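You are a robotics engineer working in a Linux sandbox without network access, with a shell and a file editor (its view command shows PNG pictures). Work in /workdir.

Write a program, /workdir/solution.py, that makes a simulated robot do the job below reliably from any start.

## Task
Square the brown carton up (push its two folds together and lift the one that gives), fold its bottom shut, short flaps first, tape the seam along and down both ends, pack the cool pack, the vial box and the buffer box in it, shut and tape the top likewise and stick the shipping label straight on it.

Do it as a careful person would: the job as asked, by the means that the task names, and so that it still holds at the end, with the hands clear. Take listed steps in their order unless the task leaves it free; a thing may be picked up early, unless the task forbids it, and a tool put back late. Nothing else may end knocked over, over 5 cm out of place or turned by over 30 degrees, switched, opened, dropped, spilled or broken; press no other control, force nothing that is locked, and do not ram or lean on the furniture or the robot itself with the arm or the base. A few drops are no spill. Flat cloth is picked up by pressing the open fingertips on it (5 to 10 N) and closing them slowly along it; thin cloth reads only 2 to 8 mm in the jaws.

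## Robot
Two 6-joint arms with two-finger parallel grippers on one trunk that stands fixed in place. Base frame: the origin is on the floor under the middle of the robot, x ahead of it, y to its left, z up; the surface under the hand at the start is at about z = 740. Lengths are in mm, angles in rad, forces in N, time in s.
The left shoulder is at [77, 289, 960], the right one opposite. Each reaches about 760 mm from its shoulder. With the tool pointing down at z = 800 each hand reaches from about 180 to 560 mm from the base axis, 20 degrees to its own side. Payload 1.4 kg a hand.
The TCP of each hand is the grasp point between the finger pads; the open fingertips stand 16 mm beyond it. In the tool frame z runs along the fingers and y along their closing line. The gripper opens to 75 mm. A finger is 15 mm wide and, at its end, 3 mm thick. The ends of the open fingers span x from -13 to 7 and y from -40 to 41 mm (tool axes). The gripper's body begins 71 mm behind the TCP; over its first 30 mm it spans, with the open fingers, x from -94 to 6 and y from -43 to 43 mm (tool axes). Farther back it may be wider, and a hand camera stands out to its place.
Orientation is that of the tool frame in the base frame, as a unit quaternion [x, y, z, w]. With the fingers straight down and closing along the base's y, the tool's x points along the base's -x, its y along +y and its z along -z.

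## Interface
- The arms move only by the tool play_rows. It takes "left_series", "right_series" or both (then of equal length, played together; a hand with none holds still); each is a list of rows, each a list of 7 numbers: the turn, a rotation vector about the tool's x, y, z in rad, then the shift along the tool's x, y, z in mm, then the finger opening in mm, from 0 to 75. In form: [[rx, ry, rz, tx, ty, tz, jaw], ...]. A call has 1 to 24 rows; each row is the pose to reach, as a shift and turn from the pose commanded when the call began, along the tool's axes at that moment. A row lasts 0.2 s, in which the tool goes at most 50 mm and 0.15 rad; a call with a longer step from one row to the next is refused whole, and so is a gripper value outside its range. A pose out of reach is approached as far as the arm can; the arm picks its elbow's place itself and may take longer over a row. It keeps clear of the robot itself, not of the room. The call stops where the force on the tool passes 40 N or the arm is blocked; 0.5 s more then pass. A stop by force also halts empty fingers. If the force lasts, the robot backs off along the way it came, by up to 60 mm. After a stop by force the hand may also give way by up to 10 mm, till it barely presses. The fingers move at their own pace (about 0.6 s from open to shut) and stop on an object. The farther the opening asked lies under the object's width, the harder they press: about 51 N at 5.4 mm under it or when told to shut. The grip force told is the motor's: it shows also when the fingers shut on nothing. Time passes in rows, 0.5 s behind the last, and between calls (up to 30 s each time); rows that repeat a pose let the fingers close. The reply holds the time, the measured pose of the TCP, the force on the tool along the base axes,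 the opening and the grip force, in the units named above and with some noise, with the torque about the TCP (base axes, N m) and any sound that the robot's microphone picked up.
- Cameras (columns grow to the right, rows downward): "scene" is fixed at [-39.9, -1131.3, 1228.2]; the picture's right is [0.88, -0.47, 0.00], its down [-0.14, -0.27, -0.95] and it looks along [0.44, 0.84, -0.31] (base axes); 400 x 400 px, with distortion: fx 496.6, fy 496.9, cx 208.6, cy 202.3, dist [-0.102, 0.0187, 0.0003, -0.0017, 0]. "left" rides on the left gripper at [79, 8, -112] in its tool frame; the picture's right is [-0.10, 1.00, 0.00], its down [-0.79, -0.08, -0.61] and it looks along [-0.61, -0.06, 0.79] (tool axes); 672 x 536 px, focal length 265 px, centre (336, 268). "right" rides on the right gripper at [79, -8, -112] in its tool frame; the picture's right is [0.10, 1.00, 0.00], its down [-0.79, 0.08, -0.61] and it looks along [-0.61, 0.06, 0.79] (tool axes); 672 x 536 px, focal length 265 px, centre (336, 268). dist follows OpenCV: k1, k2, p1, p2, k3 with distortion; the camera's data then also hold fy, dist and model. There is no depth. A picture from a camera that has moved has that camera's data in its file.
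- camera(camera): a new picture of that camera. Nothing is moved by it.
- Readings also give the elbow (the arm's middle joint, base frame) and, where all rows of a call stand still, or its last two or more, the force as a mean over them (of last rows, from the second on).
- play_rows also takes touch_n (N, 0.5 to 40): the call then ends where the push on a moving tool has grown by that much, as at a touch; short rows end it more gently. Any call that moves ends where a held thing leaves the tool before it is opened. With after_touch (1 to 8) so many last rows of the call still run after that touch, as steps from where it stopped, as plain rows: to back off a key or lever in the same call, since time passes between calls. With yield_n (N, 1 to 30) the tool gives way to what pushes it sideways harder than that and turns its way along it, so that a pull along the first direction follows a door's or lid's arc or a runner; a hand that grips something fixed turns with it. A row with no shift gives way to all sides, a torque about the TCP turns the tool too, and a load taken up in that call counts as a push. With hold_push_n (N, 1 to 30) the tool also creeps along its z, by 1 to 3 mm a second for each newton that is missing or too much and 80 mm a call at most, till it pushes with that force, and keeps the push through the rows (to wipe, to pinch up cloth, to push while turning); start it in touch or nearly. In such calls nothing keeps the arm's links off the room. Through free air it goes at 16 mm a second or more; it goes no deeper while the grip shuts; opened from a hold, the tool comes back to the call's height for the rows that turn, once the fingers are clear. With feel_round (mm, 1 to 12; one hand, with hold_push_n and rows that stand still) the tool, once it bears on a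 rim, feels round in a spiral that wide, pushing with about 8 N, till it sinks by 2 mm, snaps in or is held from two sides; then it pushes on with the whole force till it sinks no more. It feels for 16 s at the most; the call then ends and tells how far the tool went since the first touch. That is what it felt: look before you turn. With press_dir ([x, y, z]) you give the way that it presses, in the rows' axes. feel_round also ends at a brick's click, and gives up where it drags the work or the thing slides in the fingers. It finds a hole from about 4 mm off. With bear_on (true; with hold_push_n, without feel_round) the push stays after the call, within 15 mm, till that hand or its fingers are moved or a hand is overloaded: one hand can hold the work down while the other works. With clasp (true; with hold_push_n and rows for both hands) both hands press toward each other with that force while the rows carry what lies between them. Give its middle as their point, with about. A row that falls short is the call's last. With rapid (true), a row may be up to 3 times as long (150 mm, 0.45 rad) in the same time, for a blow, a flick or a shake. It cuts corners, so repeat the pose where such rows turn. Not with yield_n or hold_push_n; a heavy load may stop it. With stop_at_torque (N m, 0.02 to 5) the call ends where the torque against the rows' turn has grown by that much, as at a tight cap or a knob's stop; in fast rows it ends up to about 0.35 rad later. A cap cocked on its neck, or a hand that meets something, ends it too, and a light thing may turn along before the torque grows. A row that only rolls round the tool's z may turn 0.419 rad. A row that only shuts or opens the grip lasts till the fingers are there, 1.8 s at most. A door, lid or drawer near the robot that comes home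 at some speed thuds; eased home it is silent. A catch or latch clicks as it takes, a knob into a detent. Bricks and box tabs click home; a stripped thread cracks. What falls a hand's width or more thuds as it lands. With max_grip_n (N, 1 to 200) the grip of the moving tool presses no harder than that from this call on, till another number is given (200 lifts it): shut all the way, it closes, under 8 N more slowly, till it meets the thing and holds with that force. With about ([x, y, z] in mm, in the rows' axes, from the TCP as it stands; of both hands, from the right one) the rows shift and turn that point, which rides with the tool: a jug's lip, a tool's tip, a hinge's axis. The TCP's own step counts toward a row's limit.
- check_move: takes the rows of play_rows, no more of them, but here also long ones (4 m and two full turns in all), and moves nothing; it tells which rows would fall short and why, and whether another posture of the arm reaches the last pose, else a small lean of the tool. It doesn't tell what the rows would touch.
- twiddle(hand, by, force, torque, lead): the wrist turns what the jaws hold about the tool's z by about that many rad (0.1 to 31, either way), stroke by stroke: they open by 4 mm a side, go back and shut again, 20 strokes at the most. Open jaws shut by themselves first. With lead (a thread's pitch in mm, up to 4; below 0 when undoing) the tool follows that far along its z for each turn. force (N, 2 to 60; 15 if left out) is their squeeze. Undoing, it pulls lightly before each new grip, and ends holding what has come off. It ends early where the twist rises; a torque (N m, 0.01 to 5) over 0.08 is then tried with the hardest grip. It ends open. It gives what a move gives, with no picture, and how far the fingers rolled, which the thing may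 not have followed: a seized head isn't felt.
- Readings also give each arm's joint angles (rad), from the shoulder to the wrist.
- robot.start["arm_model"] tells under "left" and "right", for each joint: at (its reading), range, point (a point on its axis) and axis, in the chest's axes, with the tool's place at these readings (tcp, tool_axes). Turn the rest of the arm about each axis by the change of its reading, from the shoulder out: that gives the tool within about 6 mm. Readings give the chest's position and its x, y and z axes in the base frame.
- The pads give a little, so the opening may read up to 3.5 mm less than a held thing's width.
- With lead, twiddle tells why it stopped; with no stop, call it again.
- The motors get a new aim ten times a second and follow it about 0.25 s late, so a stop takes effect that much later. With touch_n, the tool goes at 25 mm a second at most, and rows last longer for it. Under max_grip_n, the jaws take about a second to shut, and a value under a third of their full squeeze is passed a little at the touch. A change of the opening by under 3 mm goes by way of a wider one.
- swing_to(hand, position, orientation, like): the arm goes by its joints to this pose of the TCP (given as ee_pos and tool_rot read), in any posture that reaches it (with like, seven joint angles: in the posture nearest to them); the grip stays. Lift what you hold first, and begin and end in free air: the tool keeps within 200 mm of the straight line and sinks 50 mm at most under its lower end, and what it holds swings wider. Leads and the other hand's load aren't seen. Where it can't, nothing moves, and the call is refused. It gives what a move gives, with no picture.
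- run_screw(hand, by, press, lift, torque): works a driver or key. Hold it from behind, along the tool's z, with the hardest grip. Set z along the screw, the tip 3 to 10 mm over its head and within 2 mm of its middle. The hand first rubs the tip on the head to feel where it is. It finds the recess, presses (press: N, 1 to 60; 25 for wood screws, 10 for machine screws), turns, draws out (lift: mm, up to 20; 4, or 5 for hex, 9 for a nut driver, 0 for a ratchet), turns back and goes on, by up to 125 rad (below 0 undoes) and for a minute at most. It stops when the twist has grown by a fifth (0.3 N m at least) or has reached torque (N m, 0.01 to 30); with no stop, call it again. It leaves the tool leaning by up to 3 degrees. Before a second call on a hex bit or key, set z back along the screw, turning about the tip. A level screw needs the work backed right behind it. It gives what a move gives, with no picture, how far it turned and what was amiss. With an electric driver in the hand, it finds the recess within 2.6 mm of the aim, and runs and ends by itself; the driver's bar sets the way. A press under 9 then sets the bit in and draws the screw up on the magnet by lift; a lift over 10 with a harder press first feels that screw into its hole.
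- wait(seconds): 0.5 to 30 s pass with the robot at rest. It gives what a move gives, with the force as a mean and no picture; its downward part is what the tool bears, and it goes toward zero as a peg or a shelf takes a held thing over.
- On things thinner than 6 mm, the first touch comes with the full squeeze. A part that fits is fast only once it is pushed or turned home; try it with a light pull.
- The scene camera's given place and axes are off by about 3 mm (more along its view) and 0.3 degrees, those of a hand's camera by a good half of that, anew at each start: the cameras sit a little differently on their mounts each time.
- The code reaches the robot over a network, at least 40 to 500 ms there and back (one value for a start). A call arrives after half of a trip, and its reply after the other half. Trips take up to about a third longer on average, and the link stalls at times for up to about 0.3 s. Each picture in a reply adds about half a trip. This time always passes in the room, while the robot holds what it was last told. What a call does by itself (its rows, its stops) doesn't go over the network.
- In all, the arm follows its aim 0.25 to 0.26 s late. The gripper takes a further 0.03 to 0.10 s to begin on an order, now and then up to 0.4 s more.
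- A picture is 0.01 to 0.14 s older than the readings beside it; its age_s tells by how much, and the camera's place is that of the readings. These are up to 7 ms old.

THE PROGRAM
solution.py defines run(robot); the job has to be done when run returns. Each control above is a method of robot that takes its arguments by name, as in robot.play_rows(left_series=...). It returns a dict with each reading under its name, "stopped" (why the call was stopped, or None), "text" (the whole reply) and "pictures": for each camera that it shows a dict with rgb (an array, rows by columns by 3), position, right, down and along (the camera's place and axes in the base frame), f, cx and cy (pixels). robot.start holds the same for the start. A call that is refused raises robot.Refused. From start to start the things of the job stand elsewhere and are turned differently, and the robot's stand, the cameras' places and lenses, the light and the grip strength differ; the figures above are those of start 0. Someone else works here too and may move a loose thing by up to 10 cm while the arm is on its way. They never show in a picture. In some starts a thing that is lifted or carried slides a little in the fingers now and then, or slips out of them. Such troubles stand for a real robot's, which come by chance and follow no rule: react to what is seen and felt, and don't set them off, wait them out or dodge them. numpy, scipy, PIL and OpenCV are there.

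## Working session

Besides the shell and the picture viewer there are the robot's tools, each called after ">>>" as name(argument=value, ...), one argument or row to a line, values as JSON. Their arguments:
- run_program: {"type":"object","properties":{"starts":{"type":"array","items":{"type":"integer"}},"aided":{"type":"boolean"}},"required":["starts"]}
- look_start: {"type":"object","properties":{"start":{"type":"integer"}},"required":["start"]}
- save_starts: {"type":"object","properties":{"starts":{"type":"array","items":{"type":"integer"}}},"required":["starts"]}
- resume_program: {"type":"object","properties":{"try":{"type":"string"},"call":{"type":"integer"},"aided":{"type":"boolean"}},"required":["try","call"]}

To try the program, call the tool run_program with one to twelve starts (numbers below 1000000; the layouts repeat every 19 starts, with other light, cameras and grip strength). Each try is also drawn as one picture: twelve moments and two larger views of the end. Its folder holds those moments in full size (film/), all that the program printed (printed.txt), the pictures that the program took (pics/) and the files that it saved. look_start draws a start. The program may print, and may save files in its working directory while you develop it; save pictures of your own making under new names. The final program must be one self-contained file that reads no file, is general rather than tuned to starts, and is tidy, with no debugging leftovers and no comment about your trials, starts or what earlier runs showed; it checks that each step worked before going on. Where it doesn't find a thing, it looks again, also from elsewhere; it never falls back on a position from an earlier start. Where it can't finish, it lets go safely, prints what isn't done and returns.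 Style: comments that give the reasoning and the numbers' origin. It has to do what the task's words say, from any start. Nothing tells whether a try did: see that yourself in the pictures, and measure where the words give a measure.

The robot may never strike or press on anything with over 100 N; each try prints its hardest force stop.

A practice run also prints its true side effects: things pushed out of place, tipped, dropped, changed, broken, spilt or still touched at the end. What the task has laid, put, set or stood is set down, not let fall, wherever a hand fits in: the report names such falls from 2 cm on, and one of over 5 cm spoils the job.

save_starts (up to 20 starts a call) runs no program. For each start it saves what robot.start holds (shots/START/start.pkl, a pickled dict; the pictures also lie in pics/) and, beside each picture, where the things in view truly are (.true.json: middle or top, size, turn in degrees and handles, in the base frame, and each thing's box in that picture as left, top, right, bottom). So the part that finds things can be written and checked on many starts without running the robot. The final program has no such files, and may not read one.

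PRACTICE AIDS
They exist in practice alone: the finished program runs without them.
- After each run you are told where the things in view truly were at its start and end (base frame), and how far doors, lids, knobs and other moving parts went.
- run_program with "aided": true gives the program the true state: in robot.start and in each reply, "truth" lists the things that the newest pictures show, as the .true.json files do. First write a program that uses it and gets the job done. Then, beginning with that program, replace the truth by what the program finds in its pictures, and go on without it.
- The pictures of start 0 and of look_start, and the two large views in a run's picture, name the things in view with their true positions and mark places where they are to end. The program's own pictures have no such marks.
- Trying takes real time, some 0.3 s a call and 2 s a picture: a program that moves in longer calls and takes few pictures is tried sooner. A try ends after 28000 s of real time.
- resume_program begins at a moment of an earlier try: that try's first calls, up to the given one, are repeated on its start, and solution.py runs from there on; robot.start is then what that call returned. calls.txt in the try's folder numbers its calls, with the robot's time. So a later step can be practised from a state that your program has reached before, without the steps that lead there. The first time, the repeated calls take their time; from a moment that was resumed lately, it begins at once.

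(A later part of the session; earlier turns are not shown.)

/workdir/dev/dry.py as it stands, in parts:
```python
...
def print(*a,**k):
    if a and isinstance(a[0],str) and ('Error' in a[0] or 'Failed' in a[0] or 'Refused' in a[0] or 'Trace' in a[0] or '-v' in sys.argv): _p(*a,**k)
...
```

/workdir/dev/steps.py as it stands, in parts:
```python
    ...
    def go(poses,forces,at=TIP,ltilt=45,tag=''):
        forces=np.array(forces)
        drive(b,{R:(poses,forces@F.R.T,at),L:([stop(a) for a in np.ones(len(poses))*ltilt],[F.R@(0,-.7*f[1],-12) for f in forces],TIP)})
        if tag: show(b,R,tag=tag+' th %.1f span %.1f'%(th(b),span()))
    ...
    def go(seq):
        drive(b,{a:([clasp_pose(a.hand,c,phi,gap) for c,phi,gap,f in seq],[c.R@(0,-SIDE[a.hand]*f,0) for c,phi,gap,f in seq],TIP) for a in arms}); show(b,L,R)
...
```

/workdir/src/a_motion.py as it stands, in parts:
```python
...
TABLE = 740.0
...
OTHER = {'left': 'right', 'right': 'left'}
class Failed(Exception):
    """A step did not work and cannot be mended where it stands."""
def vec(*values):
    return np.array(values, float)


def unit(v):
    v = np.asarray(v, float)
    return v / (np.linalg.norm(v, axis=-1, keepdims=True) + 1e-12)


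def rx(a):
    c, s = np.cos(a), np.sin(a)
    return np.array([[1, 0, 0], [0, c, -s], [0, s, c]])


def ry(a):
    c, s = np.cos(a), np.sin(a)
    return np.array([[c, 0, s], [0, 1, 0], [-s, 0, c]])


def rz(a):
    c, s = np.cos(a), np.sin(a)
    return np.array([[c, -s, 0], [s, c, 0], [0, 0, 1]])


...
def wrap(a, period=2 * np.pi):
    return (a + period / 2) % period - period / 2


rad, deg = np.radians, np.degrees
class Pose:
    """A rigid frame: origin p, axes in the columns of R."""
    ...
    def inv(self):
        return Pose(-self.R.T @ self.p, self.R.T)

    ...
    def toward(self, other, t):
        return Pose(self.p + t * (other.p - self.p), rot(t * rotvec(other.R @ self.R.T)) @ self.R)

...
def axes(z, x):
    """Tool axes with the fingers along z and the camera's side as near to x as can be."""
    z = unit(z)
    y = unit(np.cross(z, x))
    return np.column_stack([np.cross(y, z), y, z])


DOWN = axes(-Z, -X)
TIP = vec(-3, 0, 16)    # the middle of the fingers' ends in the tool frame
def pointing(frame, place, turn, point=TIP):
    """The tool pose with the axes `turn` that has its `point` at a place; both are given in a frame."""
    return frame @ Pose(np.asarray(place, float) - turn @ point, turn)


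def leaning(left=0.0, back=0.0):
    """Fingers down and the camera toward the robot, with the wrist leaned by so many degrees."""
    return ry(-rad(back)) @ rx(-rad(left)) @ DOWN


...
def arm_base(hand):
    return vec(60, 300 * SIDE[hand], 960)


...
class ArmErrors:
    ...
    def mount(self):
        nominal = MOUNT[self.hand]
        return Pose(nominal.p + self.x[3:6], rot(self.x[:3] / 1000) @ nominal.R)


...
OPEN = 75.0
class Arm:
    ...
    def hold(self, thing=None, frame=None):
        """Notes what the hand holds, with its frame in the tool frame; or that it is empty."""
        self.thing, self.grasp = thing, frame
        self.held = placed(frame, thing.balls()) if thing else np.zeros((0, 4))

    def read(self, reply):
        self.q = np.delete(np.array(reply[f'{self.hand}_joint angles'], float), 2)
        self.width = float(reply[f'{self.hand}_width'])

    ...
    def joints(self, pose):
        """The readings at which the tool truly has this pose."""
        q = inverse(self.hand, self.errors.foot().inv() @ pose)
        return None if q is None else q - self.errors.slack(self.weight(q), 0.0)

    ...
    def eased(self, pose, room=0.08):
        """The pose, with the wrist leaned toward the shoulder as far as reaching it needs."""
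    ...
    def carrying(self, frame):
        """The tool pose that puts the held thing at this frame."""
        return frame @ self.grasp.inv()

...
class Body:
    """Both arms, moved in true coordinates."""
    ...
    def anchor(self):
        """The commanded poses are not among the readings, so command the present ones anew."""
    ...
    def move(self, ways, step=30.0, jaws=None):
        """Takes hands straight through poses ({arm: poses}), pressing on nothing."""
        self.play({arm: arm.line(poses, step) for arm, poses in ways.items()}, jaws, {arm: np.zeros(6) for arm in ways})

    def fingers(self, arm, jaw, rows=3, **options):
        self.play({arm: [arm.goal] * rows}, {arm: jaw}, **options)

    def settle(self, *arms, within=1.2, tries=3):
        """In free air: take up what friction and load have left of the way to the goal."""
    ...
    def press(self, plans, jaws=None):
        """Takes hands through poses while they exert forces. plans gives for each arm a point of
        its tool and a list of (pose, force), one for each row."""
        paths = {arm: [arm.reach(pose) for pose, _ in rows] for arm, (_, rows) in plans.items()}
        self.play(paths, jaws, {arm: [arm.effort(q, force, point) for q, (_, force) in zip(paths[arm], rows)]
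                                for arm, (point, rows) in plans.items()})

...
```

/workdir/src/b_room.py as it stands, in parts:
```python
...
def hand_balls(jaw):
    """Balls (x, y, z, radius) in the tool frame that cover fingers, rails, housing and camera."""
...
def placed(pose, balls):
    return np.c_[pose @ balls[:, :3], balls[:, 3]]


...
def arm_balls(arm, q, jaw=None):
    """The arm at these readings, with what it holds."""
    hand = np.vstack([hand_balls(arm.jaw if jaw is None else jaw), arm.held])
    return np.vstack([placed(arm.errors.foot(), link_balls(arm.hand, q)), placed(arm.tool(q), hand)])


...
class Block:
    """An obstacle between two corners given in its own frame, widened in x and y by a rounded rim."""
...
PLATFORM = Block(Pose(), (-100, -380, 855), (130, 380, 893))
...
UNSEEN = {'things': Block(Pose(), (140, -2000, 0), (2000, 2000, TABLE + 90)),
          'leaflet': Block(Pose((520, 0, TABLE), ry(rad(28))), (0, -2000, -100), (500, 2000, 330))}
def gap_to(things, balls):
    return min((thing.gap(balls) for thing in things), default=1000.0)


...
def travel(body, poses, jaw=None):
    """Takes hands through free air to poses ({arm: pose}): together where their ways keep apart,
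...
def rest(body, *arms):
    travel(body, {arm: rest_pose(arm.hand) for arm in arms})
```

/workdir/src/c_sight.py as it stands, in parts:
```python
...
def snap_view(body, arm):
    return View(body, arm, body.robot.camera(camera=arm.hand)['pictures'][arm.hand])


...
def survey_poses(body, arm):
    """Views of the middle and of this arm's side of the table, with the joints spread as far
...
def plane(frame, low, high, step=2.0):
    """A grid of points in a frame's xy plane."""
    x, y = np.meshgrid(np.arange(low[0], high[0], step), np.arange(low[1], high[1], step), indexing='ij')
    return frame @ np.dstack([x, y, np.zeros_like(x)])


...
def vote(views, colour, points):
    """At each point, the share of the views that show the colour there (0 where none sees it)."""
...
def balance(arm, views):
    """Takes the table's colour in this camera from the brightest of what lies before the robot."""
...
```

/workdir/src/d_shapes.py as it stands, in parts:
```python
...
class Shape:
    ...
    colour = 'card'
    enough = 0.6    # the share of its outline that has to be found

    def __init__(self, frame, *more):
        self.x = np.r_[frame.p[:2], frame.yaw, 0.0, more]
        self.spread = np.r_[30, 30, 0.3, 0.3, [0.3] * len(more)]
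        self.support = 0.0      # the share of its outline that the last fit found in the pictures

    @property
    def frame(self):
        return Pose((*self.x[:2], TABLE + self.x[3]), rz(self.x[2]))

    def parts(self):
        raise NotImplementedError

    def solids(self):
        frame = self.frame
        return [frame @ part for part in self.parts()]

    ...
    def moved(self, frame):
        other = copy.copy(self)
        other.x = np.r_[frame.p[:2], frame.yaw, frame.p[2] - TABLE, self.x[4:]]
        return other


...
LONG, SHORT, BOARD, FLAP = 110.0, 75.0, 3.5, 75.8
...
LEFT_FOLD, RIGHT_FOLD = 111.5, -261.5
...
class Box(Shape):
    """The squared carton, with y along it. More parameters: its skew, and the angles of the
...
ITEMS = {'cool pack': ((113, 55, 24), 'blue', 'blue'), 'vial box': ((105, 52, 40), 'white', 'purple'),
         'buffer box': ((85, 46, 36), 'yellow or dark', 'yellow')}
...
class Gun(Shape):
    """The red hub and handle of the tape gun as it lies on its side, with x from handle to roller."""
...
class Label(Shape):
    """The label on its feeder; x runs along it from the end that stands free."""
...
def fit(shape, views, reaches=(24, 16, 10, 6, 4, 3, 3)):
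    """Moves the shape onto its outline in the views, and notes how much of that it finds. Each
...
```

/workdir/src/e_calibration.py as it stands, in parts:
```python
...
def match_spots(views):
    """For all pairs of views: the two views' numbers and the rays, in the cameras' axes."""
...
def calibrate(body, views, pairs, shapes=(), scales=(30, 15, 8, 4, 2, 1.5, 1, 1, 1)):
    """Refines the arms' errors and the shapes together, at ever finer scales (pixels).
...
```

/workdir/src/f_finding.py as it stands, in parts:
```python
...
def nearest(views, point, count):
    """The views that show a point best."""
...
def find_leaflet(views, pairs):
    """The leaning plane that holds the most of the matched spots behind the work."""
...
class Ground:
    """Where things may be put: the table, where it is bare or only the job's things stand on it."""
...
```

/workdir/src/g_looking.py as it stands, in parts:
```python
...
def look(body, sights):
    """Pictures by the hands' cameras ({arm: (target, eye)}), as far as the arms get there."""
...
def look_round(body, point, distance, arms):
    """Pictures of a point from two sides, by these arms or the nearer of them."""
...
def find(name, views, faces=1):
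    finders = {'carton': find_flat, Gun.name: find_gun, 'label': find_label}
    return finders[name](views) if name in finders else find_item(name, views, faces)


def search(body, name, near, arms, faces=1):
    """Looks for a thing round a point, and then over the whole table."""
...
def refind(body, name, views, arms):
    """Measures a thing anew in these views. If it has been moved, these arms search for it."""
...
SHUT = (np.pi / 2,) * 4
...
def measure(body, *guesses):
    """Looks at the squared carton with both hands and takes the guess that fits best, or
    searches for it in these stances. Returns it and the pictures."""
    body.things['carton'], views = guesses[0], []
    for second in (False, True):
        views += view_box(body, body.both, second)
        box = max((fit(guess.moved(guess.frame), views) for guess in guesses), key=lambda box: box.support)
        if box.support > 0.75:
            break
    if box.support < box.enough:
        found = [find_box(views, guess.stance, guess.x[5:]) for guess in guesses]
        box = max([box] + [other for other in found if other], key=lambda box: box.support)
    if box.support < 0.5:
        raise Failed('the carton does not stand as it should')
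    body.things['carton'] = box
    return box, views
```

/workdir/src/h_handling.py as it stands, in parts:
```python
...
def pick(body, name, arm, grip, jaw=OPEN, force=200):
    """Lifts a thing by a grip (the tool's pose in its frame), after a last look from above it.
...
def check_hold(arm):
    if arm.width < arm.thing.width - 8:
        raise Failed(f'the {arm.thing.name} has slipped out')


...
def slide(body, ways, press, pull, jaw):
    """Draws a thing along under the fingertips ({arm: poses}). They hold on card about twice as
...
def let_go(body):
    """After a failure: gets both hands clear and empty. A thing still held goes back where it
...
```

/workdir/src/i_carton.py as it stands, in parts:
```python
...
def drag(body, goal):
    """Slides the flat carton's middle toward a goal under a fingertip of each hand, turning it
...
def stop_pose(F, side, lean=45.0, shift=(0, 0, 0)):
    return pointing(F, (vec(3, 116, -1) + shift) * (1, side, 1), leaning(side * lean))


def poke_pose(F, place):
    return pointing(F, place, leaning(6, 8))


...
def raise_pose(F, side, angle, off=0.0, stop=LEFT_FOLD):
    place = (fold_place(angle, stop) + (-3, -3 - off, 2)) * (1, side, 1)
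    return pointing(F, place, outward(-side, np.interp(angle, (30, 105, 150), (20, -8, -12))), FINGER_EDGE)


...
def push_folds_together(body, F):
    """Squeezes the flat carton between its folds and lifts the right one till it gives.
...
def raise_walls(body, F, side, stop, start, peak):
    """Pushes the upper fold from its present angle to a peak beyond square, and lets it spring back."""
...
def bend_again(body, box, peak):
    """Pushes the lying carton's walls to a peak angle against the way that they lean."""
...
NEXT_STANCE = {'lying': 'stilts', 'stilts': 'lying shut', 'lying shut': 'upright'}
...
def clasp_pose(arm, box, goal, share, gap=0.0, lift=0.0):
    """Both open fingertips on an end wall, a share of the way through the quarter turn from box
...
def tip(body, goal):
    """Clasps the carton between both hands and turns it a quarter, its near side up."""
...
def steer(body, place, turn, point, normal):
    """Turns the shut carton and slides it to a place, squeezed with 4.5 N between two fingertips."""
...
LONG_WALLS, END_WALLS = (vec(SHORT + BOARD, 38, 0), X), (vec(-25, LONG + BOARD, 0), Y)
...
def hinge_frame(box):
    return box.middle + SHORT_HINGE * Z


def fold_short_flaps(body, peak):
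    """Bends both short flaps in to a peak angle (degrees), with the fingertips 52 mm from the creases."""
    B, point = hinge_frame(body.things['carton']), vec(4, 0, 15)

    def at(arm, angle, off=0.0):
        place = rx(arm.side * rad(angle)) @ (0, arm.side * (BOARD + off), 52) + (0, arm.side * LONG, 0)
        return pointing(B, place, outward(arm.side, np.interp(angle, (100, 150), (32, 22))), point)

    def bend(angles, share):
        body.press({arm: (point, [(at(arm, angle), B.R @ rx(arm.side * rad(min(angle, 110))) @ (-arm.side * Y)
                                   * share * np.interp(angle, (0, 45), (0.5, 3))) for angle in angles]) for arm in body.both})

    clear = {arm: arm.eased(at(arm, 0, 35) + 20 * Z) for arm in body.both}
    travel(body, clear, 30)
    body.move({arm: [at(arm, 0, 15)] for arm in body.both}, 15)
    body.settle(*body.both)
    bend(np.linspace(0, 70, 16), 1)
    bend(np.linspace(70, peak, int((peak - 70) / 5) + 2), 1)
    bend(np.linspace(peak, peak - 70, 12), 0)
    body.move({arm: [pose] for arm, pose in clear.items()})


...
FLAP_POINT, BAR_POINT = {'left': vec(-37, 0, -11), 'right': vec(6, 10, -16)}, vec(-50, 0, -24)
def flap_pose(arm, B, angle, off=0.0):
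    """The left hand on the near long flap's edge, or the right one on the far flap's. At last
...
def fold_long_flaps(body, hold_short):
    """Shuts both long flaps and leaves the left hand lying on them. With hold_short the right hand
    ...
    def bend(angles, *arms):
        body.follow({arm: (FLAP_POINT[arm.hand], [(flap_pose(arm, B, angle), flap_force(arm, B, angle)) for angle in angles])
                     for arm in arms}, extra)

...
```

View /workdir/tmp/m.png

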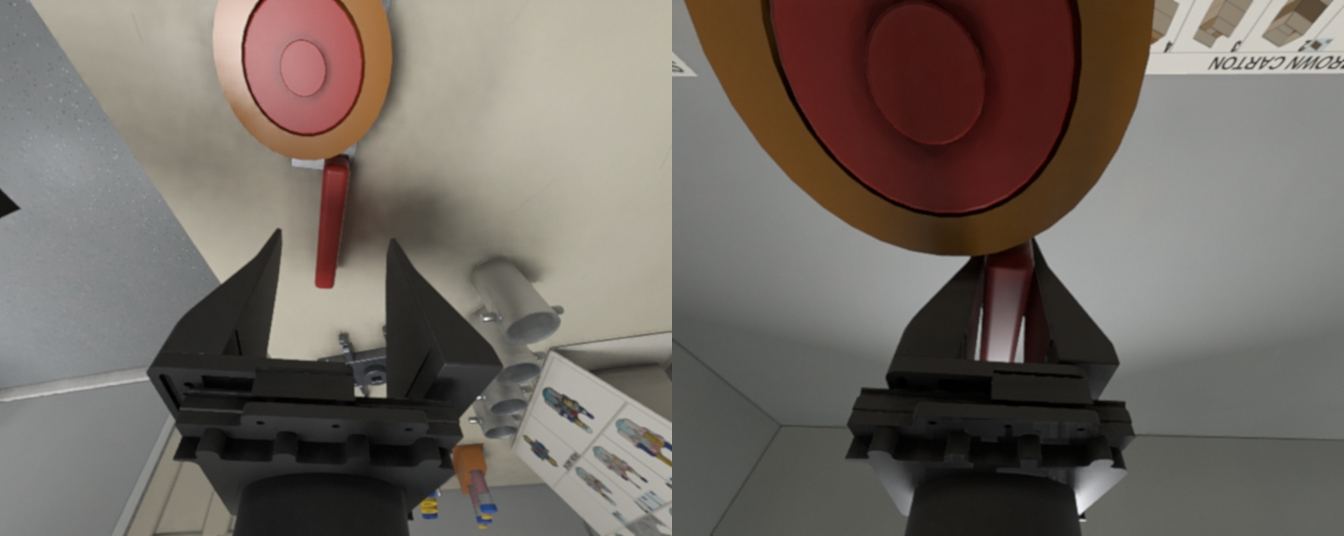

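```bash
cd /workdir; cat > src/j_tape.py <<'E'


# -------------------------------------------------------------------- taping

# Grips on the gun's handle. The wrist reaches the one for taping only once the gun lies turned
# to the left, so the other one carries it to such a station and home again.
CARRY, GRIP = Pose((-76, -18, 28), DOWN), Pose((-38, -18, 28), axes(-Z, X))
GUN_JAW = 60.0
ROLLER_RADIUS = 11.5
WALL = -(LONG + BOARD + ROLLER_RADIUS)      # the roller's middle while it touches the right end wall


def gun_frame(lid, y, z):
    """The gun upright in the seam's plane, leaning 5 degrees to the right, with its roller at y, z of the lid."""
    turn = rx(rad(5)) @ np.column_stack([-Z, -Y, -X])
    return lid @ Pose(vec(0, y, z) - turn @ Gun.ROLLER, turn)


def take_gun(body, grip):
    if not any(pick(body, Gun.name, body.right, grip, GUN_JAW) for _ in range(4)):
        raise Failed('the tape gun cannot be taken')


def carry_gun(body, frame):
    take_gun(body, CARRY)
    put(body, body.right, frame, GUN_JAW)


def gauge_gun(body):
    """Measures by its hub how far the gun has slid in the fingers."""
    right, level = body.right, Pose((0, 0, TABLE))
    view, gun = snap_view(body, right), Gun(level)
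    view.pose = level @ right.grasp.inv() @ right.errors.mount()
    gun.spread[:4] = 12, 1, 0.01, 8
    if fit(gun, [view], (60, 40, 24, 16, 10, 6, 4)).support > 0.4:
        right.hold(right.thing, right.grasp @ level.inv() @ gun.frame)
    check_hold(right)


def hold_down(body):
    """Lays the left hand's fingers across the seam of the shut carton."""
    left, B = body.left, hinge_frame(body.things['carton'])
    travel(body, {left: left.eased(flap_pose(left, B, 90, 48) + (0, 60, 15))}, 0)
    body.move({left: [flap_pose(left, B, 90, off) for off in (33, 15)]}, 20)
    body.settle(left)
    body.press({left: (FLAP_POINT['left'], [(flap_pose(left, B, 90, off), -force * Z)
                                            for off, force in ((9, 0), (5, 1), (3, 4), (3, 10), (3, 16))])})


def tape_half(body):
    """With the left hand on the lid: rolls tape up the right end wall and along the seam to 30 mm
    beyond its middle, tears it off there and lays the gun down again."""
    left, right = body.both
    box = body.things['carton']
    lid, B = box.lid, hinge_frame(box)
    take_gun(body, GRIP)
    station = right.thing.frame

    def at(y, z):
        return right.carrying(gun_frame(lid, y, z))

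    def roll(rows, held=False):
        plans = {right: (right.grasp @ Gun.ROLLER, [(at(y, z), lid.R @ (0, along, up)) for y, z, along, up in rows])}
        if held:    # 24 N on the lid keep the carton from sliding or tipping under the roller's 7.5 N
            plans[left] = FLAP_POINT['left'], [(flap_pose(left, B, 90, 3), lid.R @ (0, -0.4 * row[2], -24)) for row in rows]
        body.press(plans)

    def on_top(ys):
        return [(y, ROLLER_RADIUS, 1, -8) for y in ys]

    body.move({right: [right.eased(right.meant + 40 * Z), at(-260, 40)]}, 25)
    gauge_gun(body)
    body.move({right: [at(-165, -20), at(WALL - 14, -52)]}, 25)
    body.settle(right, within=2)
    # The roller cannot climb over the edge under pressure, so it goes round that in the air.
    roll([(WALL - off, -52, force, 0) for off, force in ((8, 0), (2, 0.5), (0, 3), (0, 7), (0, 7.5))]
         + [(WALL, z, 7.5, 1.5) for z in np.r_[np.linspace(-46, -12, 6), -12]]
         + [(WALL + y, z, force, 0) for y, z, force in ((0, -12, 3), (-3, -8, 0), (-3, 6, 0), (5, 15, 0), (15, 17, 0), (21, 15, 0))]
         + [(WALL + 21, ROLLER_RADIUS, 0, -force) for force in (2, 6, 8, 8)], held=True)
    roll(on_top(np.linspace(-98, -45, 10)))
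    body.press({left: (FLAP_POINT['left'], [(flap_pose(left, B, 90, off), -force * Z)
                                            for off, force in ((3, 16), (3, 8), (3, 1), (11, 0), (28, 0))])})
    body.move({left: [left.eased(flap_pose(left, B, 90, 63) + 90 * Y)]})
    roll(on_top(np.linspace(-39, 30, 12)))
    # Lifting the gun and taking it back draws the tape over the blade.
    roll([(30, z, 0, -force) for z, force in ((ROLLER_RADIUS, 4), (12, 0), (25, 0), (45, 0))])
    body.move({right: [at(-140, 70), at(-260, 60), right.eased(right.carrying(station) + 110 * Z)]}, 25)
    put(body, right, station, GUN_JAW)


def taped_halves(box, views):
    """For the left and the right half: whether tape lies on the seam and down the end wall."""
    halves = []
    for turn in (0, np.pi):
        lid = box.lid @ Pose(R=rz(turn))
        wall = lid @ Pose((0, LONG + BOARD, 0), rx(-np.pi / 2))
        facing = [view for view in views if (lid.inv() @ view.pose.p)[1] > LONG + 40]
        halves.append((vote(views, 'tape', plane(lid, (-12, 4), (13, 105))).mean(),
                       vote(facing, 'tape', plane(wall, (-12, 8), (13, 36))).mean()))
    return np.min(halves, axis=1) > 0.5


def align(body, place):
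    """Brings the shut carton square to the robot and to its place, if it stands too far off."""
    for _ in range(4):
        frame = body.things['carton'].frame
        if abs(frame.yaw) < rad(7) and np.linalg.norm(frame.p - place) < 20:
            return
        steer(body, place, -frame.yaw, *END_WALLS)
        measure(body, body.things['carton'])
    raise Failed('the carton cannot be brought to its place')


def seal(body, place, packed):
    """Shuts and tapes the upper end. The gun reaches the right end only, so the carton is turned
    round between the halves. Over an empty carton the short flaps are bent so far that they
    stay level; over a packed one they have to be held."""
    for _ in range(9):
        box = body.things['carton']
        guesses = [box.with_flaps(flaps) for flaps in (box.x[5:], SHUT, rad((45, 45, 30, 30)))]
        box, views = measure(body, *guesses)
        shut = box.x[7:].min() > rad(75)
        left, right = taped_halves(box, views) if shut else (False, False)
        if left and right:
            return
        if right:
            steer(body, place, rad(120) - box.frame.yaw, *LONG_WALLS)
            measure(body, body.things['carton'])
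            align(body, place)
        elif shut:
            align(body, place)
            hold_down(body)
            tape_half(body)
        elif box.x[5:7].min() < rad(25):
            fold_short_flaps(body, 103 if packed else 152)
        else:
            fold_long_flaps(body, packed)
            tape_half(body)
    raise Failed('the tape does not hold')
E
cat > src/k_packing.py <<'E'


# ------------------------------------------------------------------- packing

# For each item, in the order of packing: its place across and along the carton and the height of
# its underside; the degrees by which the wrist leans toward the robot and outward, so that the
# hand's roots pass the flaps; and the fingertips' height over the item's underside. The cool
# pack and the vial box go side by side, and the buffer box on the vial box.
BERTHS = {'cool pack': (37, -2, 7, 21, 0, 11), 'vial box': (-21, -7, 11, -9, 4, 26), 'buffer box': (-18, -2, 48, -8, 0, 16)}
ITEM_FORCE = 25     # N: ample for these weights, and it does not crush a card box


def item_jaw(item):
    return min(OPEN, item.width + 20)


def hand_gap(things, pose, jaw):
    return gap_to(things, placed(pose, hand_balls(jaw)))


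def item_grips(body, item, things):
    """The upright grips across an item that are in reach and free of these things, the best first."""
    options = []
    for arm, turn in itertools.product(body.both, (0, np.pi)):
        grip = Pose((0, 0, BERTHS[item.name][5] + TIP[2]), rz(turn) @ axes(-Z, X))
        pose = item.frame @ grip
        room = min(arm.room(pose), arm.room(pose + 15 * Z))
        if room > 0.06 and min(hand_gap(things, pose + up * Z, item_jaw(item)) for up in (0, 25, 60)) > 4:
            if gap_to([PLATFORM, *things], arm_balls(arm, arm.joints(pose), item_jaw(item))[4:]) > 4:
                options.append((room, arm, grip))
    return [option[1:] for option in sorted(options, key=lambda option: -option[0])]


def others(body, *names):
    return [thing for name, thing in body.things.items() if name not in names]


def haul_poses(body, item, shift):
    """The nearer hand's poses that slide an item by a shift, with both tips on its top."""
    arm = min(body.both, key=lambda arm: np.linalg.norm(item.frame.p + shift / 2 - arm_base(arm.hand)))
    places = [item.frame.p + item.size[2] * Z + t * shift for t in np.linspace(0, 1, int(np.linalg.norm(shift) / 8) + 3)]
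    farthest = max(places, key=lambda place: np.linalg.norm(place - arm_base(arm.hand)))
    facing = rz(np.arctan2(*(farthest - arm_base(arm.hand))[1::-1])) @ leaning(0, 10)
    turn = arm.eased(Pose(farthest + 30 * Z, facing), 0.2).R
    return arm, [pointing(Pose(), place, turn, vec(-3 + 9 * min(1, 4 * abs(turn[2, 0])), 0, 16)) for place in places]


def haul(body, ground, name):
    """Slides an item that no hand can grip by the shortest free way to where one can."""
    item, things = body.things[name], others(body, name)
    allowed = min(4, gap_to(things, placed(item.frame, item.balls())) - 2)
    for far, turn in itertools.product(range(30, 200, 15), rad(np.arange(0, 360, 15))):
        shift = rz(turn) @ X * far
        goal = item.moved(item.frame + shift)
        swept = np.vstack([placed(item.frame + t * shift, item.balls()) for t in np.linspace(0, 1, far // 15 + 1)])
        short = item.moved(item.frame + unit(shift) * (far - 12))
        if (gap_to(things, swept) > allowed and ground.gap(placed(goal.frame, item.balls())) > 5
                and item_grips(body, goal, things) and item_grips(body, short, things)):
            arm, poses = haul_poses(body, item, shift)
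            if all(arm.room(pose) > 0.05 and hand_gap(things, pose, 22) > 4 for pose in (poses[0], poses[-1])):
                slide(body, {arm: poses}, 4, 2, 22)
                body.things[name] = goal
                refind(body, name, look_round(body, goal.frame.p, 280, [arm]), body.both)
                return True
    return False


def lay_in(body, arm):
    """Lowers the held item into the carton, leaning the wrist as it goes down, and lets go."""
    box, item = body.things['carton'], arm.thing
    x, y, floor, tilt, lean, _ = BERTHS[item.name]
    # The camera is to stand out to the arm's own side, over the short flap.
    spin = rz(arm.side * np.pi / 2 * np.sign(arm.grasp.R[0, 0]))

    def at(share, height):
        turn = ry(-rad(tilt * share)) @ rx(-arm.side * rad(lean * share))
        edge = item.width / 2 * abs(turn[2, 0])
        return arm.eased(arm.carrying(box.frame @ Pose((x * share, y * arm.side, height + edge), turn @ spin)), 0.12)

    travel(body, {arm: at(0, 205)})
    check_hold(arm)
    body.move({arm: [at(0, 170), at(0, 140), at(0.2, 115)]}, 20)
    body.settle(arm)
    body.move({arm: [at(0.6, floor + 45), at(0.9, floor + 20), at(1, floor + 8), at(1, floor)]}, 8)
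    out = [at(0.9, floor + 20), at(0.6, floor + 45), at(0.2, 115)], [at(0, 150), at(0, 200)]
    check_hold(arm)
    arm.hold()
    body.fingers(arm, min(OPEN, arm.width + 6), 4, max_grip_n=200)
    body.move({arm: out[0]}, 12)
    body.move({arm: out[1]}, 25)


def seen_inside(body, name, arm):
    """Looks into the carton from above for an item's colour."""
    box = body.things['carton']
    views = look(body, {arm: (box.middle.p, box.frame @ (-15, 30 * arm.side, 370))})
    height = BERTHS[name][2] + ITEMS[name][0][2]
    area = 4 * (vote(views, ITEMS[name][2], plane(box.frame + height * Z, (-SHORT, -LONG), (SHORT, LONG))) > 0.5).sum()
    return area > 250


def pack(body, ground, name):
    for _ in range(6):
        grips = item_grips(body, body.things[name], others(body, name))
        if not grips:
            if not haul(body, ground, name):
                break
            continue
        arm, grip = grips[0]
        rest(body, body.arms[OTHER[arm.hand]])
        if pick(body, name, arm, grip, item_jaw(body.things[name]), ITEM_FORCE):
            item = arm.thing
            lay_in(body, arm)
            if seen_inside(body, name, arm):
                return
            body.things[name] = search(body, name, item.frame.p, body.both, 3)
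    raise Failed(f'the {name} cannot be taken')
E
cat > src/l_label.py <<'E'


# ----------------------------------------------------------------- labelling

PINCH = 12.0        # how far the fingertips reach onto the label's free end, which stands out by 23 mm
LABEL_X = -35.0     # the middle of the near long flap, so that the label lies flat beside the seam


def pinch_pose(frame, place, pitch=35.0):
    """Fingers along the label and pitched down, one above it and one below."""
    return pointing(frame, place, ry(rad(pitch)) @ axes(X, Y))


def peel_poses(label):
    """Before the label, close before it, at its free end, and pulled up from there."""
    frame, back = label.frame @ Pose((PINCH - 57, 0, Label.HEIGHT)), ry(rad(35)) @ -X
    return [pinch_pose(frame, place) for place in (70 * back + 20 * Z, 35 * back, (-12, 0, 3), (0, 0, 0), (30, 0, 83), (-40, 0, 140))]


def peel(body):
    right = body.right
    for _ in range(3):
        planned = body.things['label']
        label = refind(body, 'label', look_round(body, planned.frame.p + Label.HEIGHT * Z, 230, [right]), [right])
        if label.frame.gap(planned.frame)[0] < 15:
            break
    before, near, under, end, up, away = peel_poses(label)
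    travel(body, {right: before}, 26)
    body.move({right: [near]}, 15)
    body.settle(right)
    body.move({right: [under, end]}, 8)
    body.settle(right)
    body.fingers(right, 0, 5, max_grip_n=200)
    body.move({right: [up]}, 5)
    body.move({right: [away, right.eased(Pose((*away.p[:2], TABLE + 270), away.R))]}, 15)


def stick(body):
    """Lets the hanging label's far end touch the lid and lowers the pinched end round that. The
    left hand holds it down while the right one lets go."""
    left, right = body.both
    lid = body.things['carton'].lid
    frame = lid @ Pose((LABEL_X, 0, 0), rz(np.pi / 2))

    def at(slope, up=0.0):
        """It hangs from the fingers at a slope of 48 degrees, with 101 mm between its ends."""
        return pinch_pose(frame, ry(rad(slope)) @ (-101, 0, 0) + (57, 0, up), np.interp(slope, (10, 48), (31, 35)))

    def finger(y, up=0.0):
        return pointing(lid, (LABEL_X, y, up), leaning(32))

    travel(body, {right: at(48, 70)})
    body.move({right: [at(48, 25)]}, 15)
    body.settle(right)
    body.move({right: [at(48, 8)] + [at(slope) for slope in (48, 40, 32, 24, 16, 8, 3)]}, 8)
    travel(body, {left: finger(60, 70)}, 0)
    body.move({left: [finger(35, 20)]}, 20)
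    body.settle(left)
    body.press({left: (TIP, [(finger(y, up), -force * Z) for y, up, force in (
        (35, 10, 0), (35, 3, 0), (35, 0, 2), (35, 0, 6), (35, 0, 6), (35, 0, 2), (35, 10, 0), (20, 14, 0), (5, 12, 0),
        (5, 3, 0), (5, 0, 2), (5, 0, 6), (5, 0, 6))])})
    end = right.meant
    body.move({right: [end + 4 * Z] * 2}, jaws={right: 10})
    body.move({right: [end + lid.R @ (0, -10, 5), end + lid.R @ (0, -25, 6)]}, 4)
    body.move({right: [end + lid.R @ (0, -70, 40)]}, 15)
    body.press({left: (TIP, [(finger(5, up), -force * Z) for up, force in ((0, 2), (5, 0), (20, 0), (50, 0))])})
    rest(body, right)


def smooth(body, frame):
    """Dabs the label down all over with both fingertips; rubbing would drag it."""
    left = body.left

    def at(along, across, up):
        return pointing(frame, (along, across, up), rz(-np.pi / 2) @ DOWN)

    travel(body, {left: at(35, 0, 60)}, 24)
    body.move({left: [at(35, 0, 16)]}, 20)
    body.settle(left)
    body.press({left: (TIP, [(at(along, across, up), -force * Z)
                             for along, across in ((35, 0), (35, 24), (35, -24), (0, -24), (0, 24), (-15, 0), (-35, 0), (-35, 24), (-35, -24))
                             for up, force in ((14, 0), (4, 0), (0, 3), (0, 7), (0, 7), (0, 2), (14, 0))])})
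    body.move({left: [left.meant + 50 * Z]})


def stuck_label(body):
    """The label as it lies on the lid (its frame, x to the left), or None."""
    box, views = measure(body, body.things['carton'])
    label = Label(box.lid @ Pose((LABEL_X, 0, 0), rz(np.pi / 2)))
    label.x[3] = box.lid.p[2] - TABLE - Label.HEIGHT
    label.spread[3] = 2
    return label.frame + Label.HEIGHT * Z if fit(label, views).support > 0.45 else None
E
cat > src/m_plan.py <<'E'


# ------------------------------------------------------------- making room

def work_places(shift):
    """Where the carton's middle is in each stance. Both arms reach all their poses best at these
    places, and still do with them shifted by up to 20 mm."""
    return {stance: Pose((x, y, TABLE)) + shift for stance, (x, y) in
            {'flat': (378, -10), 'stilts': (388, 0), 'lying shut': (398, 10), 'upright': (373, 20)}.items()}


def filled(frame, half_x, half_y, heights=(5,)):
    points = np.vstack([plane(frame + up * Z, (-half_x, -half_y), (half_x + 1, half_y + 1), 18).reshape(-1, 3) for up in heights]
                       + [Block(frame, (-half_x, -half_y, heights[0]), (half_x, half_y, heights[-1])).balls()[:, :3]])
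    return np.c_[points, np.zeros(len(points))]


def work_zone(body, places):
    """Balls that fill the room near the table which the carton, the hands and the gun will sweep."""
    left, right = body.both
    F = places['flat'] @ Pose((0, SHORT, 0))
    boxes = [Box(F, 'lying')] + [Box(places[stance], stance) for stance in ('stilts', 'lying shut', 'upright')]
    hands = [(stop_pose(F, 1, shift=shift), 0) for shift in ((0, 0, 0), (0, 25, 8), (0, 80, 50))]
    hands += [(poke_pose(F, (3, -285, 1)), 0), (raise_pose(F, 1, 15, 22), 50)]
    hands += [(clasp_pose(arm, box, goal, share, gap), OPEN) for arm in body.both for box, goal in zip(boxes, boxes[1:])
              for share, gap in ((0, 25), (0.25, 0), (0.5, 0), (0.75, 0), (1, 25))]
    parts = [placed(pose, hand_balls(jaw)) for pose, jaw in hands]
    parts += [placed(gun_frame(boxes[3].lid, y, z), Gun(Pose()).balls()) for y, z in ((-139, -52), (-165, -20))]
    parts += [filled(places['flat'], 127, 187), filled(F @ Pose((0, LEFT_FOLD, 0), rx(rad(30))) @ Pose((0, SHORT, 0)), 127, SHORT)]
    parts += [filled(places[stance] @ Pose(R=rz(yaw)), SHORT + BOARD, LONG + BOARD, (5, 70))
              for stance in ('stilts', 'upright') for yaw in rad(np.arange(0, 180, 20))]
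    parts += [filled(places['lying shut'] + (-40, 0, 0), 95, LONG + BOARD, (5, 70))]
    balls = np.vstack(parts)
    return balls[balls[:, 2] - balls[:, 3] < TABLE + 110]


class Plan:
    """The places for the work, shifted as far as the feeder, the leaflet and the table's edge ask."""

    def __init__(self, body, ground):
        self.ground = ground
        zone, fixed = work_zone(body, work_places(0)), [body.things['label'], body.things['leaflet']]

        def merit(shift):
            edge = ground.gap(np.array([work_places(shift)['stilts'].p - SHORT * X]))
            return min(gap_to(fixed, zone + np.r_[shift, 0]), edge, 14) - 0.2 * np.linalg.norm(shift)

        shift = max((vec(x, y, 0) for x in range(-20, 21, 5) for y in range(-20, 21, 5)), key=merit)
        self.places, self.zone = work_places(shift), zone + np.r_[shift, 0]
        self.carton = Box(self.places['upright'], 'upright')
        self.home = self.station = None     # of the gun


def drag_way(body, plan):
    """Stops for the flat carton's middle on the way to its place that keep it off the things
    that stay; the least gap to these; and balls that fill the room that it sweeps."""
    start, goal = body.things['carton'].middle, plan.places['flat']
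    fixed, rim = others(body, 'carton', *ITEMS), Block(Pose(), (-127, -187, 0), (127, 187, 12)).balls()
    allowed = [min(10, thing.gap(placed(start, rim)) - 1) for thing in fixed]

    def frames(way):
        return [a.toward(b, t) for a, b in zip([start] + way, way) for t in np.linspace(0, 1, int(max(a.gap(b) / vec(15, 0.08))) + 2)]

    def spare(way):
        swept = np.vstack([placed(frame, rim) for frame in frames(way)])
        return min(0, min(thing.gap(swept) - gap for thing, gap in zip(fixed, allowed)))

    ways = [[goal]] + [[Pose(start.toward(goal, share).p + (x, y, 0), start.toward(goal, turn).R), goal]
                       for x, y in sorted(itertools.product((0, -25, 25, -50), (0, 40, 80)), key=np.linalg.norm)
                       for share, turn in ((1, 0), (0.5, 0), (0, 0), (0.5, 1), (1, 0.5))]
    way = ways[0] if spare(ways[0]) == 0 else max(ways, key=spare)
    return way, spare(way), np.vstack([filled(frame, 127, 187) for frame in frames(way)[::2] + [goal]])


def parking(body, plan, name, keep_out, arm, grip):
    """The nearest place for an item outside some room, from which it can be packed later."""
    item, things = body.things[name], others(body, name)
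    later = others(body, name, 'carton', Gun.name) + [plan.carton]
    spots = plane(Pose((0, 0, TABLE)), (190, -560), (600, 560), 12).reshape(-1, 3)
    spots = spots[np.argsort(np.linalg.norm(spots - item.frame.p, axis=1))]
    rim = item.balls()
    for margin in (24, 14, 6):
        for spot in (spot for spot in spots if plan.ground.gap(spot[None]) > item.width / 2):
            for yaw in rad((0, 90, 45, 135)):
                goal = item.moved(Pose(spot, rz(item.frame.yaw + wrap(yaw - item.frame.yaw, np.pi))))
                balls = placed(goal.frame, rim)
                if plan.ground.gap(balls) < margin / 3 or goal.gap(keep_out) < margin:
                    continue
                if any(thing.gap(balls) < margin + 12 * isinstance(thing, Item) for thing in things):
                    continue
                for frame in (goal.frame, goal.frame @ Pose(R=rz(np.pi))):
                    pose = frame @ grip
                    if (min(arm.room(pose), arm.room(pose + 25 * Z)) > 0.12 and hand_gap(things, pose, item_jaw(item)) > 6
                            and item_grips(body, goal, later)):
                        return frame
    return None


def park(body, plan, name, keep_out):
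    """Takes an item out of some room, or at least nearer to that. Returns whether it did anything."""
    item = body.things[name]
    grips = item_grips(body, item, others(body, name))
    for arm, grip in grips:
        frame = parking(body, plan, name, keep_out, arm, grip)
        if frame:
            if pick(body, name, arm, grip, item_jaw(item), ITEM_FORCE):
                put(body, arm, frame, item_jaw(item))
            return True
    return False


def gun_station(body, plan):
    """A free place for the gun from which the right hand takes it for taping."""
    right, gun = body.right, body.things[Gun.name]
    things, rim = others(body, Gun.name), gun.balls()
    keep_out = np.vstack([plan.zone] + [placed(pose, hand_balls(26)) for pose in peel_poses(body.things['label'])[:4]])

    def merit(frame):
        balls, poses = placed(frame, rim), [frame @ grip for grip in (CARRY, GRIP)]
        room = min(right.room(pose + up * Z) for pose in poses for up in (0, 70))
        if room < 0.1:
            return -1000
        gap = min(gap_to(things, balls), gun.moved(frame).gap(keep_out), plan.ground.gap(balls) + 10,
                  *(hand_gap(things, pose, GUN_JAW) for pose in poses))
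        return min(gap, 25) + 60 * min(room, 0.3) - 0.02 * np.linalg.norm(frame @ Gun.HUB - (420, -410, TABLE)) - 5 * abs(frame.yaw - rad(70))

    frame = max((Pose(vec(x, y, TABLE) - rz(yaw) @ Gun.HUB * (1, 1, 0), rz(yaw)) for x in range(300, 481, 20)
                 for y in range(-560, -359, 25) for yaw in rad((55, 70, 85, 100))), key=merit)
    if merit(frame) < 0:
        raise Failed('there is no room for the tape gun')
    return frame


def station_gun(body, plan):
    """Carries the gun to its station unless it lies there. Its home is where it is first taken from."""
    if plan.station is None or max(body.things[Gun.name].frame.gap(plan.station) / vec(25, 0.2)) > 1:
        take_gun(body, CARRY)
        gun = body.right.thing
        plan.home = plan.home or gun.frame
        plan.station = gun_station(body, plan, gun)
        put(body, body.right, plan.station, GUN_JAW)


def review(body):
    """Looks the table over and measures the loose things anew."""
    views = [view for y in (260, -40, -380) for view in look_round(body, vec(420, y, TABLE), 330, body.both)]
    for name in ('carton', Gun.name, 'label', *ITEMS):
        refind(body, name, nearest(views, body.things[name].frame.p, 4), body.both)


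def clear_one(body, plan, keep_out, for_packing):
    """Moves one item that lies in some room or, with for_packing, could not be packed from where
    it lies. Returns whether there was any."""
    names = [name for name in ITEMS if body.things[name].gap(keep_out) < 4 or for_packing and not item_grips(
        body, body.things[name], others(body, name, 'carton', Gun.name) + [plan.carton])]
    if not names:
        return False
    if not (any(park(body, plan, name, np.vstack([keep_out, plan.zone])) for name in names)
            or any(haul(body, plan.ground, name) for name in names if not item_grips(body, body.things[name], others(body, name)))
            or any(park(body, plan, name, keep_out) for name in names)):
        raise Failed('there is no room to put the items aside')
    return True


def make_room(body, plan):
    """Slides the flat carton to its place and puts everything else out of the work's way."""
    reviewed = False
    for _ in range(30):
        flat = body.things['carton']
        if max(flat.middle.gap(plan.places['flat']) / vec(13, rad(6))) > 1:
            way, spare, swept = drag_way(body, plan)
            if spare < -6 and plan.station is None:
                station_gun(body, plan)
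            elif not clear_one(body, plan, swept, False):
                drag(body, way[0])
                refind(body, 'carton', look_round(body, body.things['carton'].middle.p, 330, body.both), body.both)
        elif plan.station is None:
            station_gun(body, plan)
        elif not clear_one(body, plan, plan.zone, True):
            if reviewed:
                return
            review(body)
            reviewed = True
    raise Failed('the table cannot be cleared')
E
cat > src/z_job.py <<'E'


# ------------------------------------------------------------------- the job

def survey(body):
    """Looks the table over with both hands, learns the arms' errors from that, and finds the things."""
    body.things = dict(UNSEEN)
    body.anchor()
    rest(body, body.left)
    views = []
    for arm in (body.right, body.left):
        for pose in survey_poses(body, arm):
            travel(body, {arm: pose}, OPEN)
            views.append(snap_view(body, arm))
        rest(body, arm)
    pairs = match_spots(views)
    if calibrate(body, views, pairs) > 1.5:
        raise Failed('the pictures do not agree')
    for arm in body.both:
        balance(arm, views)
    found = {name: find(name, views) for name in ('carton', Gun.name, 'label', *ITEMS)}
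    calibrate(body, views, pairs, [thing for name, thing in found.items() if thing and name not in ITEMS], (3, 2, 1.5, 1, 1, 1))
    for name, thing in found.items():
        if thing is None:
            found[name] = search(body, name, vec(430, 0, TABLE), body.both)
        elif name in ITEMS:
            fit(thing, nearest(views, thing.frame.p, 5), (5, 4, 3))
    ground = Ground(views, found.values())
    body.things = dict(found, leaflet=find_leaflet(views, pairs) or UNSEEN['leaflet'])
    return Plan(body, ground)


def square_up(body, plan):
    if isinstance(body.things['carton'], Flat):
        make_room(body, plan)
        F = body.things['carton'].frame
        stop = push_folds_together(body, F)
        body.things['carton'] = Box(F, 'lying')
        raise_walls(body, F, 1, stop, 15, 150)
    # A crease springs back by about 60 degrees; what is left over is bent out the other way.
    for _ in range(3):
        box = body.things['carton']
        box, _ = measure(body, *[box.skewed(rad(skew)) for skew in (0, -25, 25, -55)])
        if abs(box.x[4]) < rad(6):
            return
        bend_again(body, box, 150)
    raise Failed('the carton does not stay square')


def tip_till(body, plan, stance):
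    for _ in range(6):
        box = body.things['carton']
        if box.stance == stance:
            return
        goal = Box(plan.places[NEXT_STANCE[box.stance]], NEXT_STANCE[box.stance])
        tip(body, goal)
        measure(body, goal, box)
    raise Failed('the carton cannot be tipped')


def seal_bottom(body, plan):
    tip_till(body, plan, 'stilts')
    station_gun(body, plan)
    seal(body, plan.places['stilts'].p, packed=False)


def turn_over(body, plan):
    measure(body, body.things['carton'])
    tip_till(body, plan, 'upright')


def pack_items(body, plan):
    for name in BERTHS:
        if name in body.things:
            measure(body, body.things['carton'])
            pack(body, plan.ground, name)


def seal_top(body, plan):
    station_gun(body, plan)
    seal(body, plan.places['upright'].p, packed=True)


def label_carton(body, plan):
    frame = stuck_label(body)
    if frame is None:
        align(body, plan.places['upright'].p)
        rest(body, body.left)
        peel(body)
        stick(body)
        frame = stuck_label(body)
    if frame is None:
        raise Failed('the label is not on the lid')
    smooth(body, frame)


def return_gun(body, plan):
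    for _ in range(3):
        gun = refind(body, Gun.name, look_round(body, body.things[Gun.name].frame.p, 300, [body.right]), [body.right])
        if max(gun.frame.gap(plan.home or gun.frame) / vec(20, rad(10))) < 1:
            return
        carry_gun(body, plan.home)
    raise Failed('the tape gun is not back in its place')


STEPS = [('squaring the carton up', square_up), ('shutting and taping its bottom', seal_bottom),
         ('turning it over', turn_over), ('packing the three items', pack_items),
         ('shutting and taping its top', seal_top), ('sticking the label on', label_carton)]


def attempt(body, step, *arguments):
    """Tries a step up to three times, getting the hands clear in between. Returns whether it
    worked, and its result."""
    for _ in range(3):
        try:
            return True, step(body, *arguments)
        except (Failed, body.robot.Refused) as why:
            print('Trouble:', why)
        try:
            let_go(body)
        except (Failed, body.robot.Refused) as why:
            print('Trouble in getting clear:', why)
    return False, None


def run(robot):
    body = Body(robot)
    left_over = [name for name, _ in STEPS]
    surveyed, plan = attempt(body, survey)
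    if surveyed:
        for name, step in STEPS:
            if not attempt(body, step, plan)[0]:
                break
            left_over.remove(name)
        if not attempt(body, return_gun, plan)[0]:
            left_over.append('putting the tape gun back')
    attempt(body, let_go)
    print('Not done: ' + '; '.join(left_over) if left_over else 'The carton is packed, taped and labelled.')
E
python3 - <<'E'
import re
def sub(f,a,b):
    s=open(f).read(); assert s.count(a)==1,(f,a,s.count(a)); open(f,'w').write(s.replace(a,b))
sub('src/m_plan.py','''def gun_station(body, plan):
    """A free place for the gun from which the right hand takes it for taping."""
    right, gun = body.right, body.things[Gun.name]
''','''def gun_station(body, plan, gun):
    """A free place for the gun from which the right hand takes it for taping."""
    right = body.right
''')
sub('src/d_shapes.py','''    @property
    def middle(self):
        height = {''','''    def with_flaps(self, flaps):
        box = self.moved(self.frame)
        box.x[5:] = flaps
        return box

    def skewed(self, skew):
        """The lying carton, leaning by this angle on the same lower wall."""
        box = self.moved(self.frame @ Pose((0, SHORT * (np.sin(skew) - np.sin(self.x[4])), 0)))
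        box.x[4] = skew
        return box

    @property
    def middle(self):
        height = {''')
sub('src/g_looking.py','''        raise Failed('the carton does not stand as it should')
''','''        raise Failed('the carton does not stand as it should')
    if abs(wrap(box.x[2])) > np.pi / 2 and not box.stance.startswith('lying'):
        box.x = box.x[[0, 1, 2, 3, 4, 6, 5, 8, 7]] + np.pi * np.eye(9)[2]     # the same, told from its other end
    box.x[2] = wrap(box.x[2])
''')
sub('src/i_carton.py','''    bend(np.linspace(peak, peak - 70, 12), 0)
''','''    bend(np.linspace(peak, peak - 70, 12), 0)
    body.things['carton'].x[5:7] = rad(peak - 60)
''')
E
cat src/*.py > tmp/all.py; python3 -m pyflakes tmp/all.py 2>&1 | head; python3 -m py_compile tmp/all.py; wc -l tmp/all.py; cat runs/069_start7/calls.txt | head -5; ls runs/069_start7/pics | head -8
```

```text
python3.13: No module named pyflakes
2489 tmp/all.py
1 1.0 s swing_to
2 1.9 s swing_to
3 4.0 s play_rows
4 10.1 s play_rows
5 10.3 s camera
000_left.json
000_left.png
000_right.json
000_right.png
000_scene.json
000_scene.png
006_right.json
006_right.png
```

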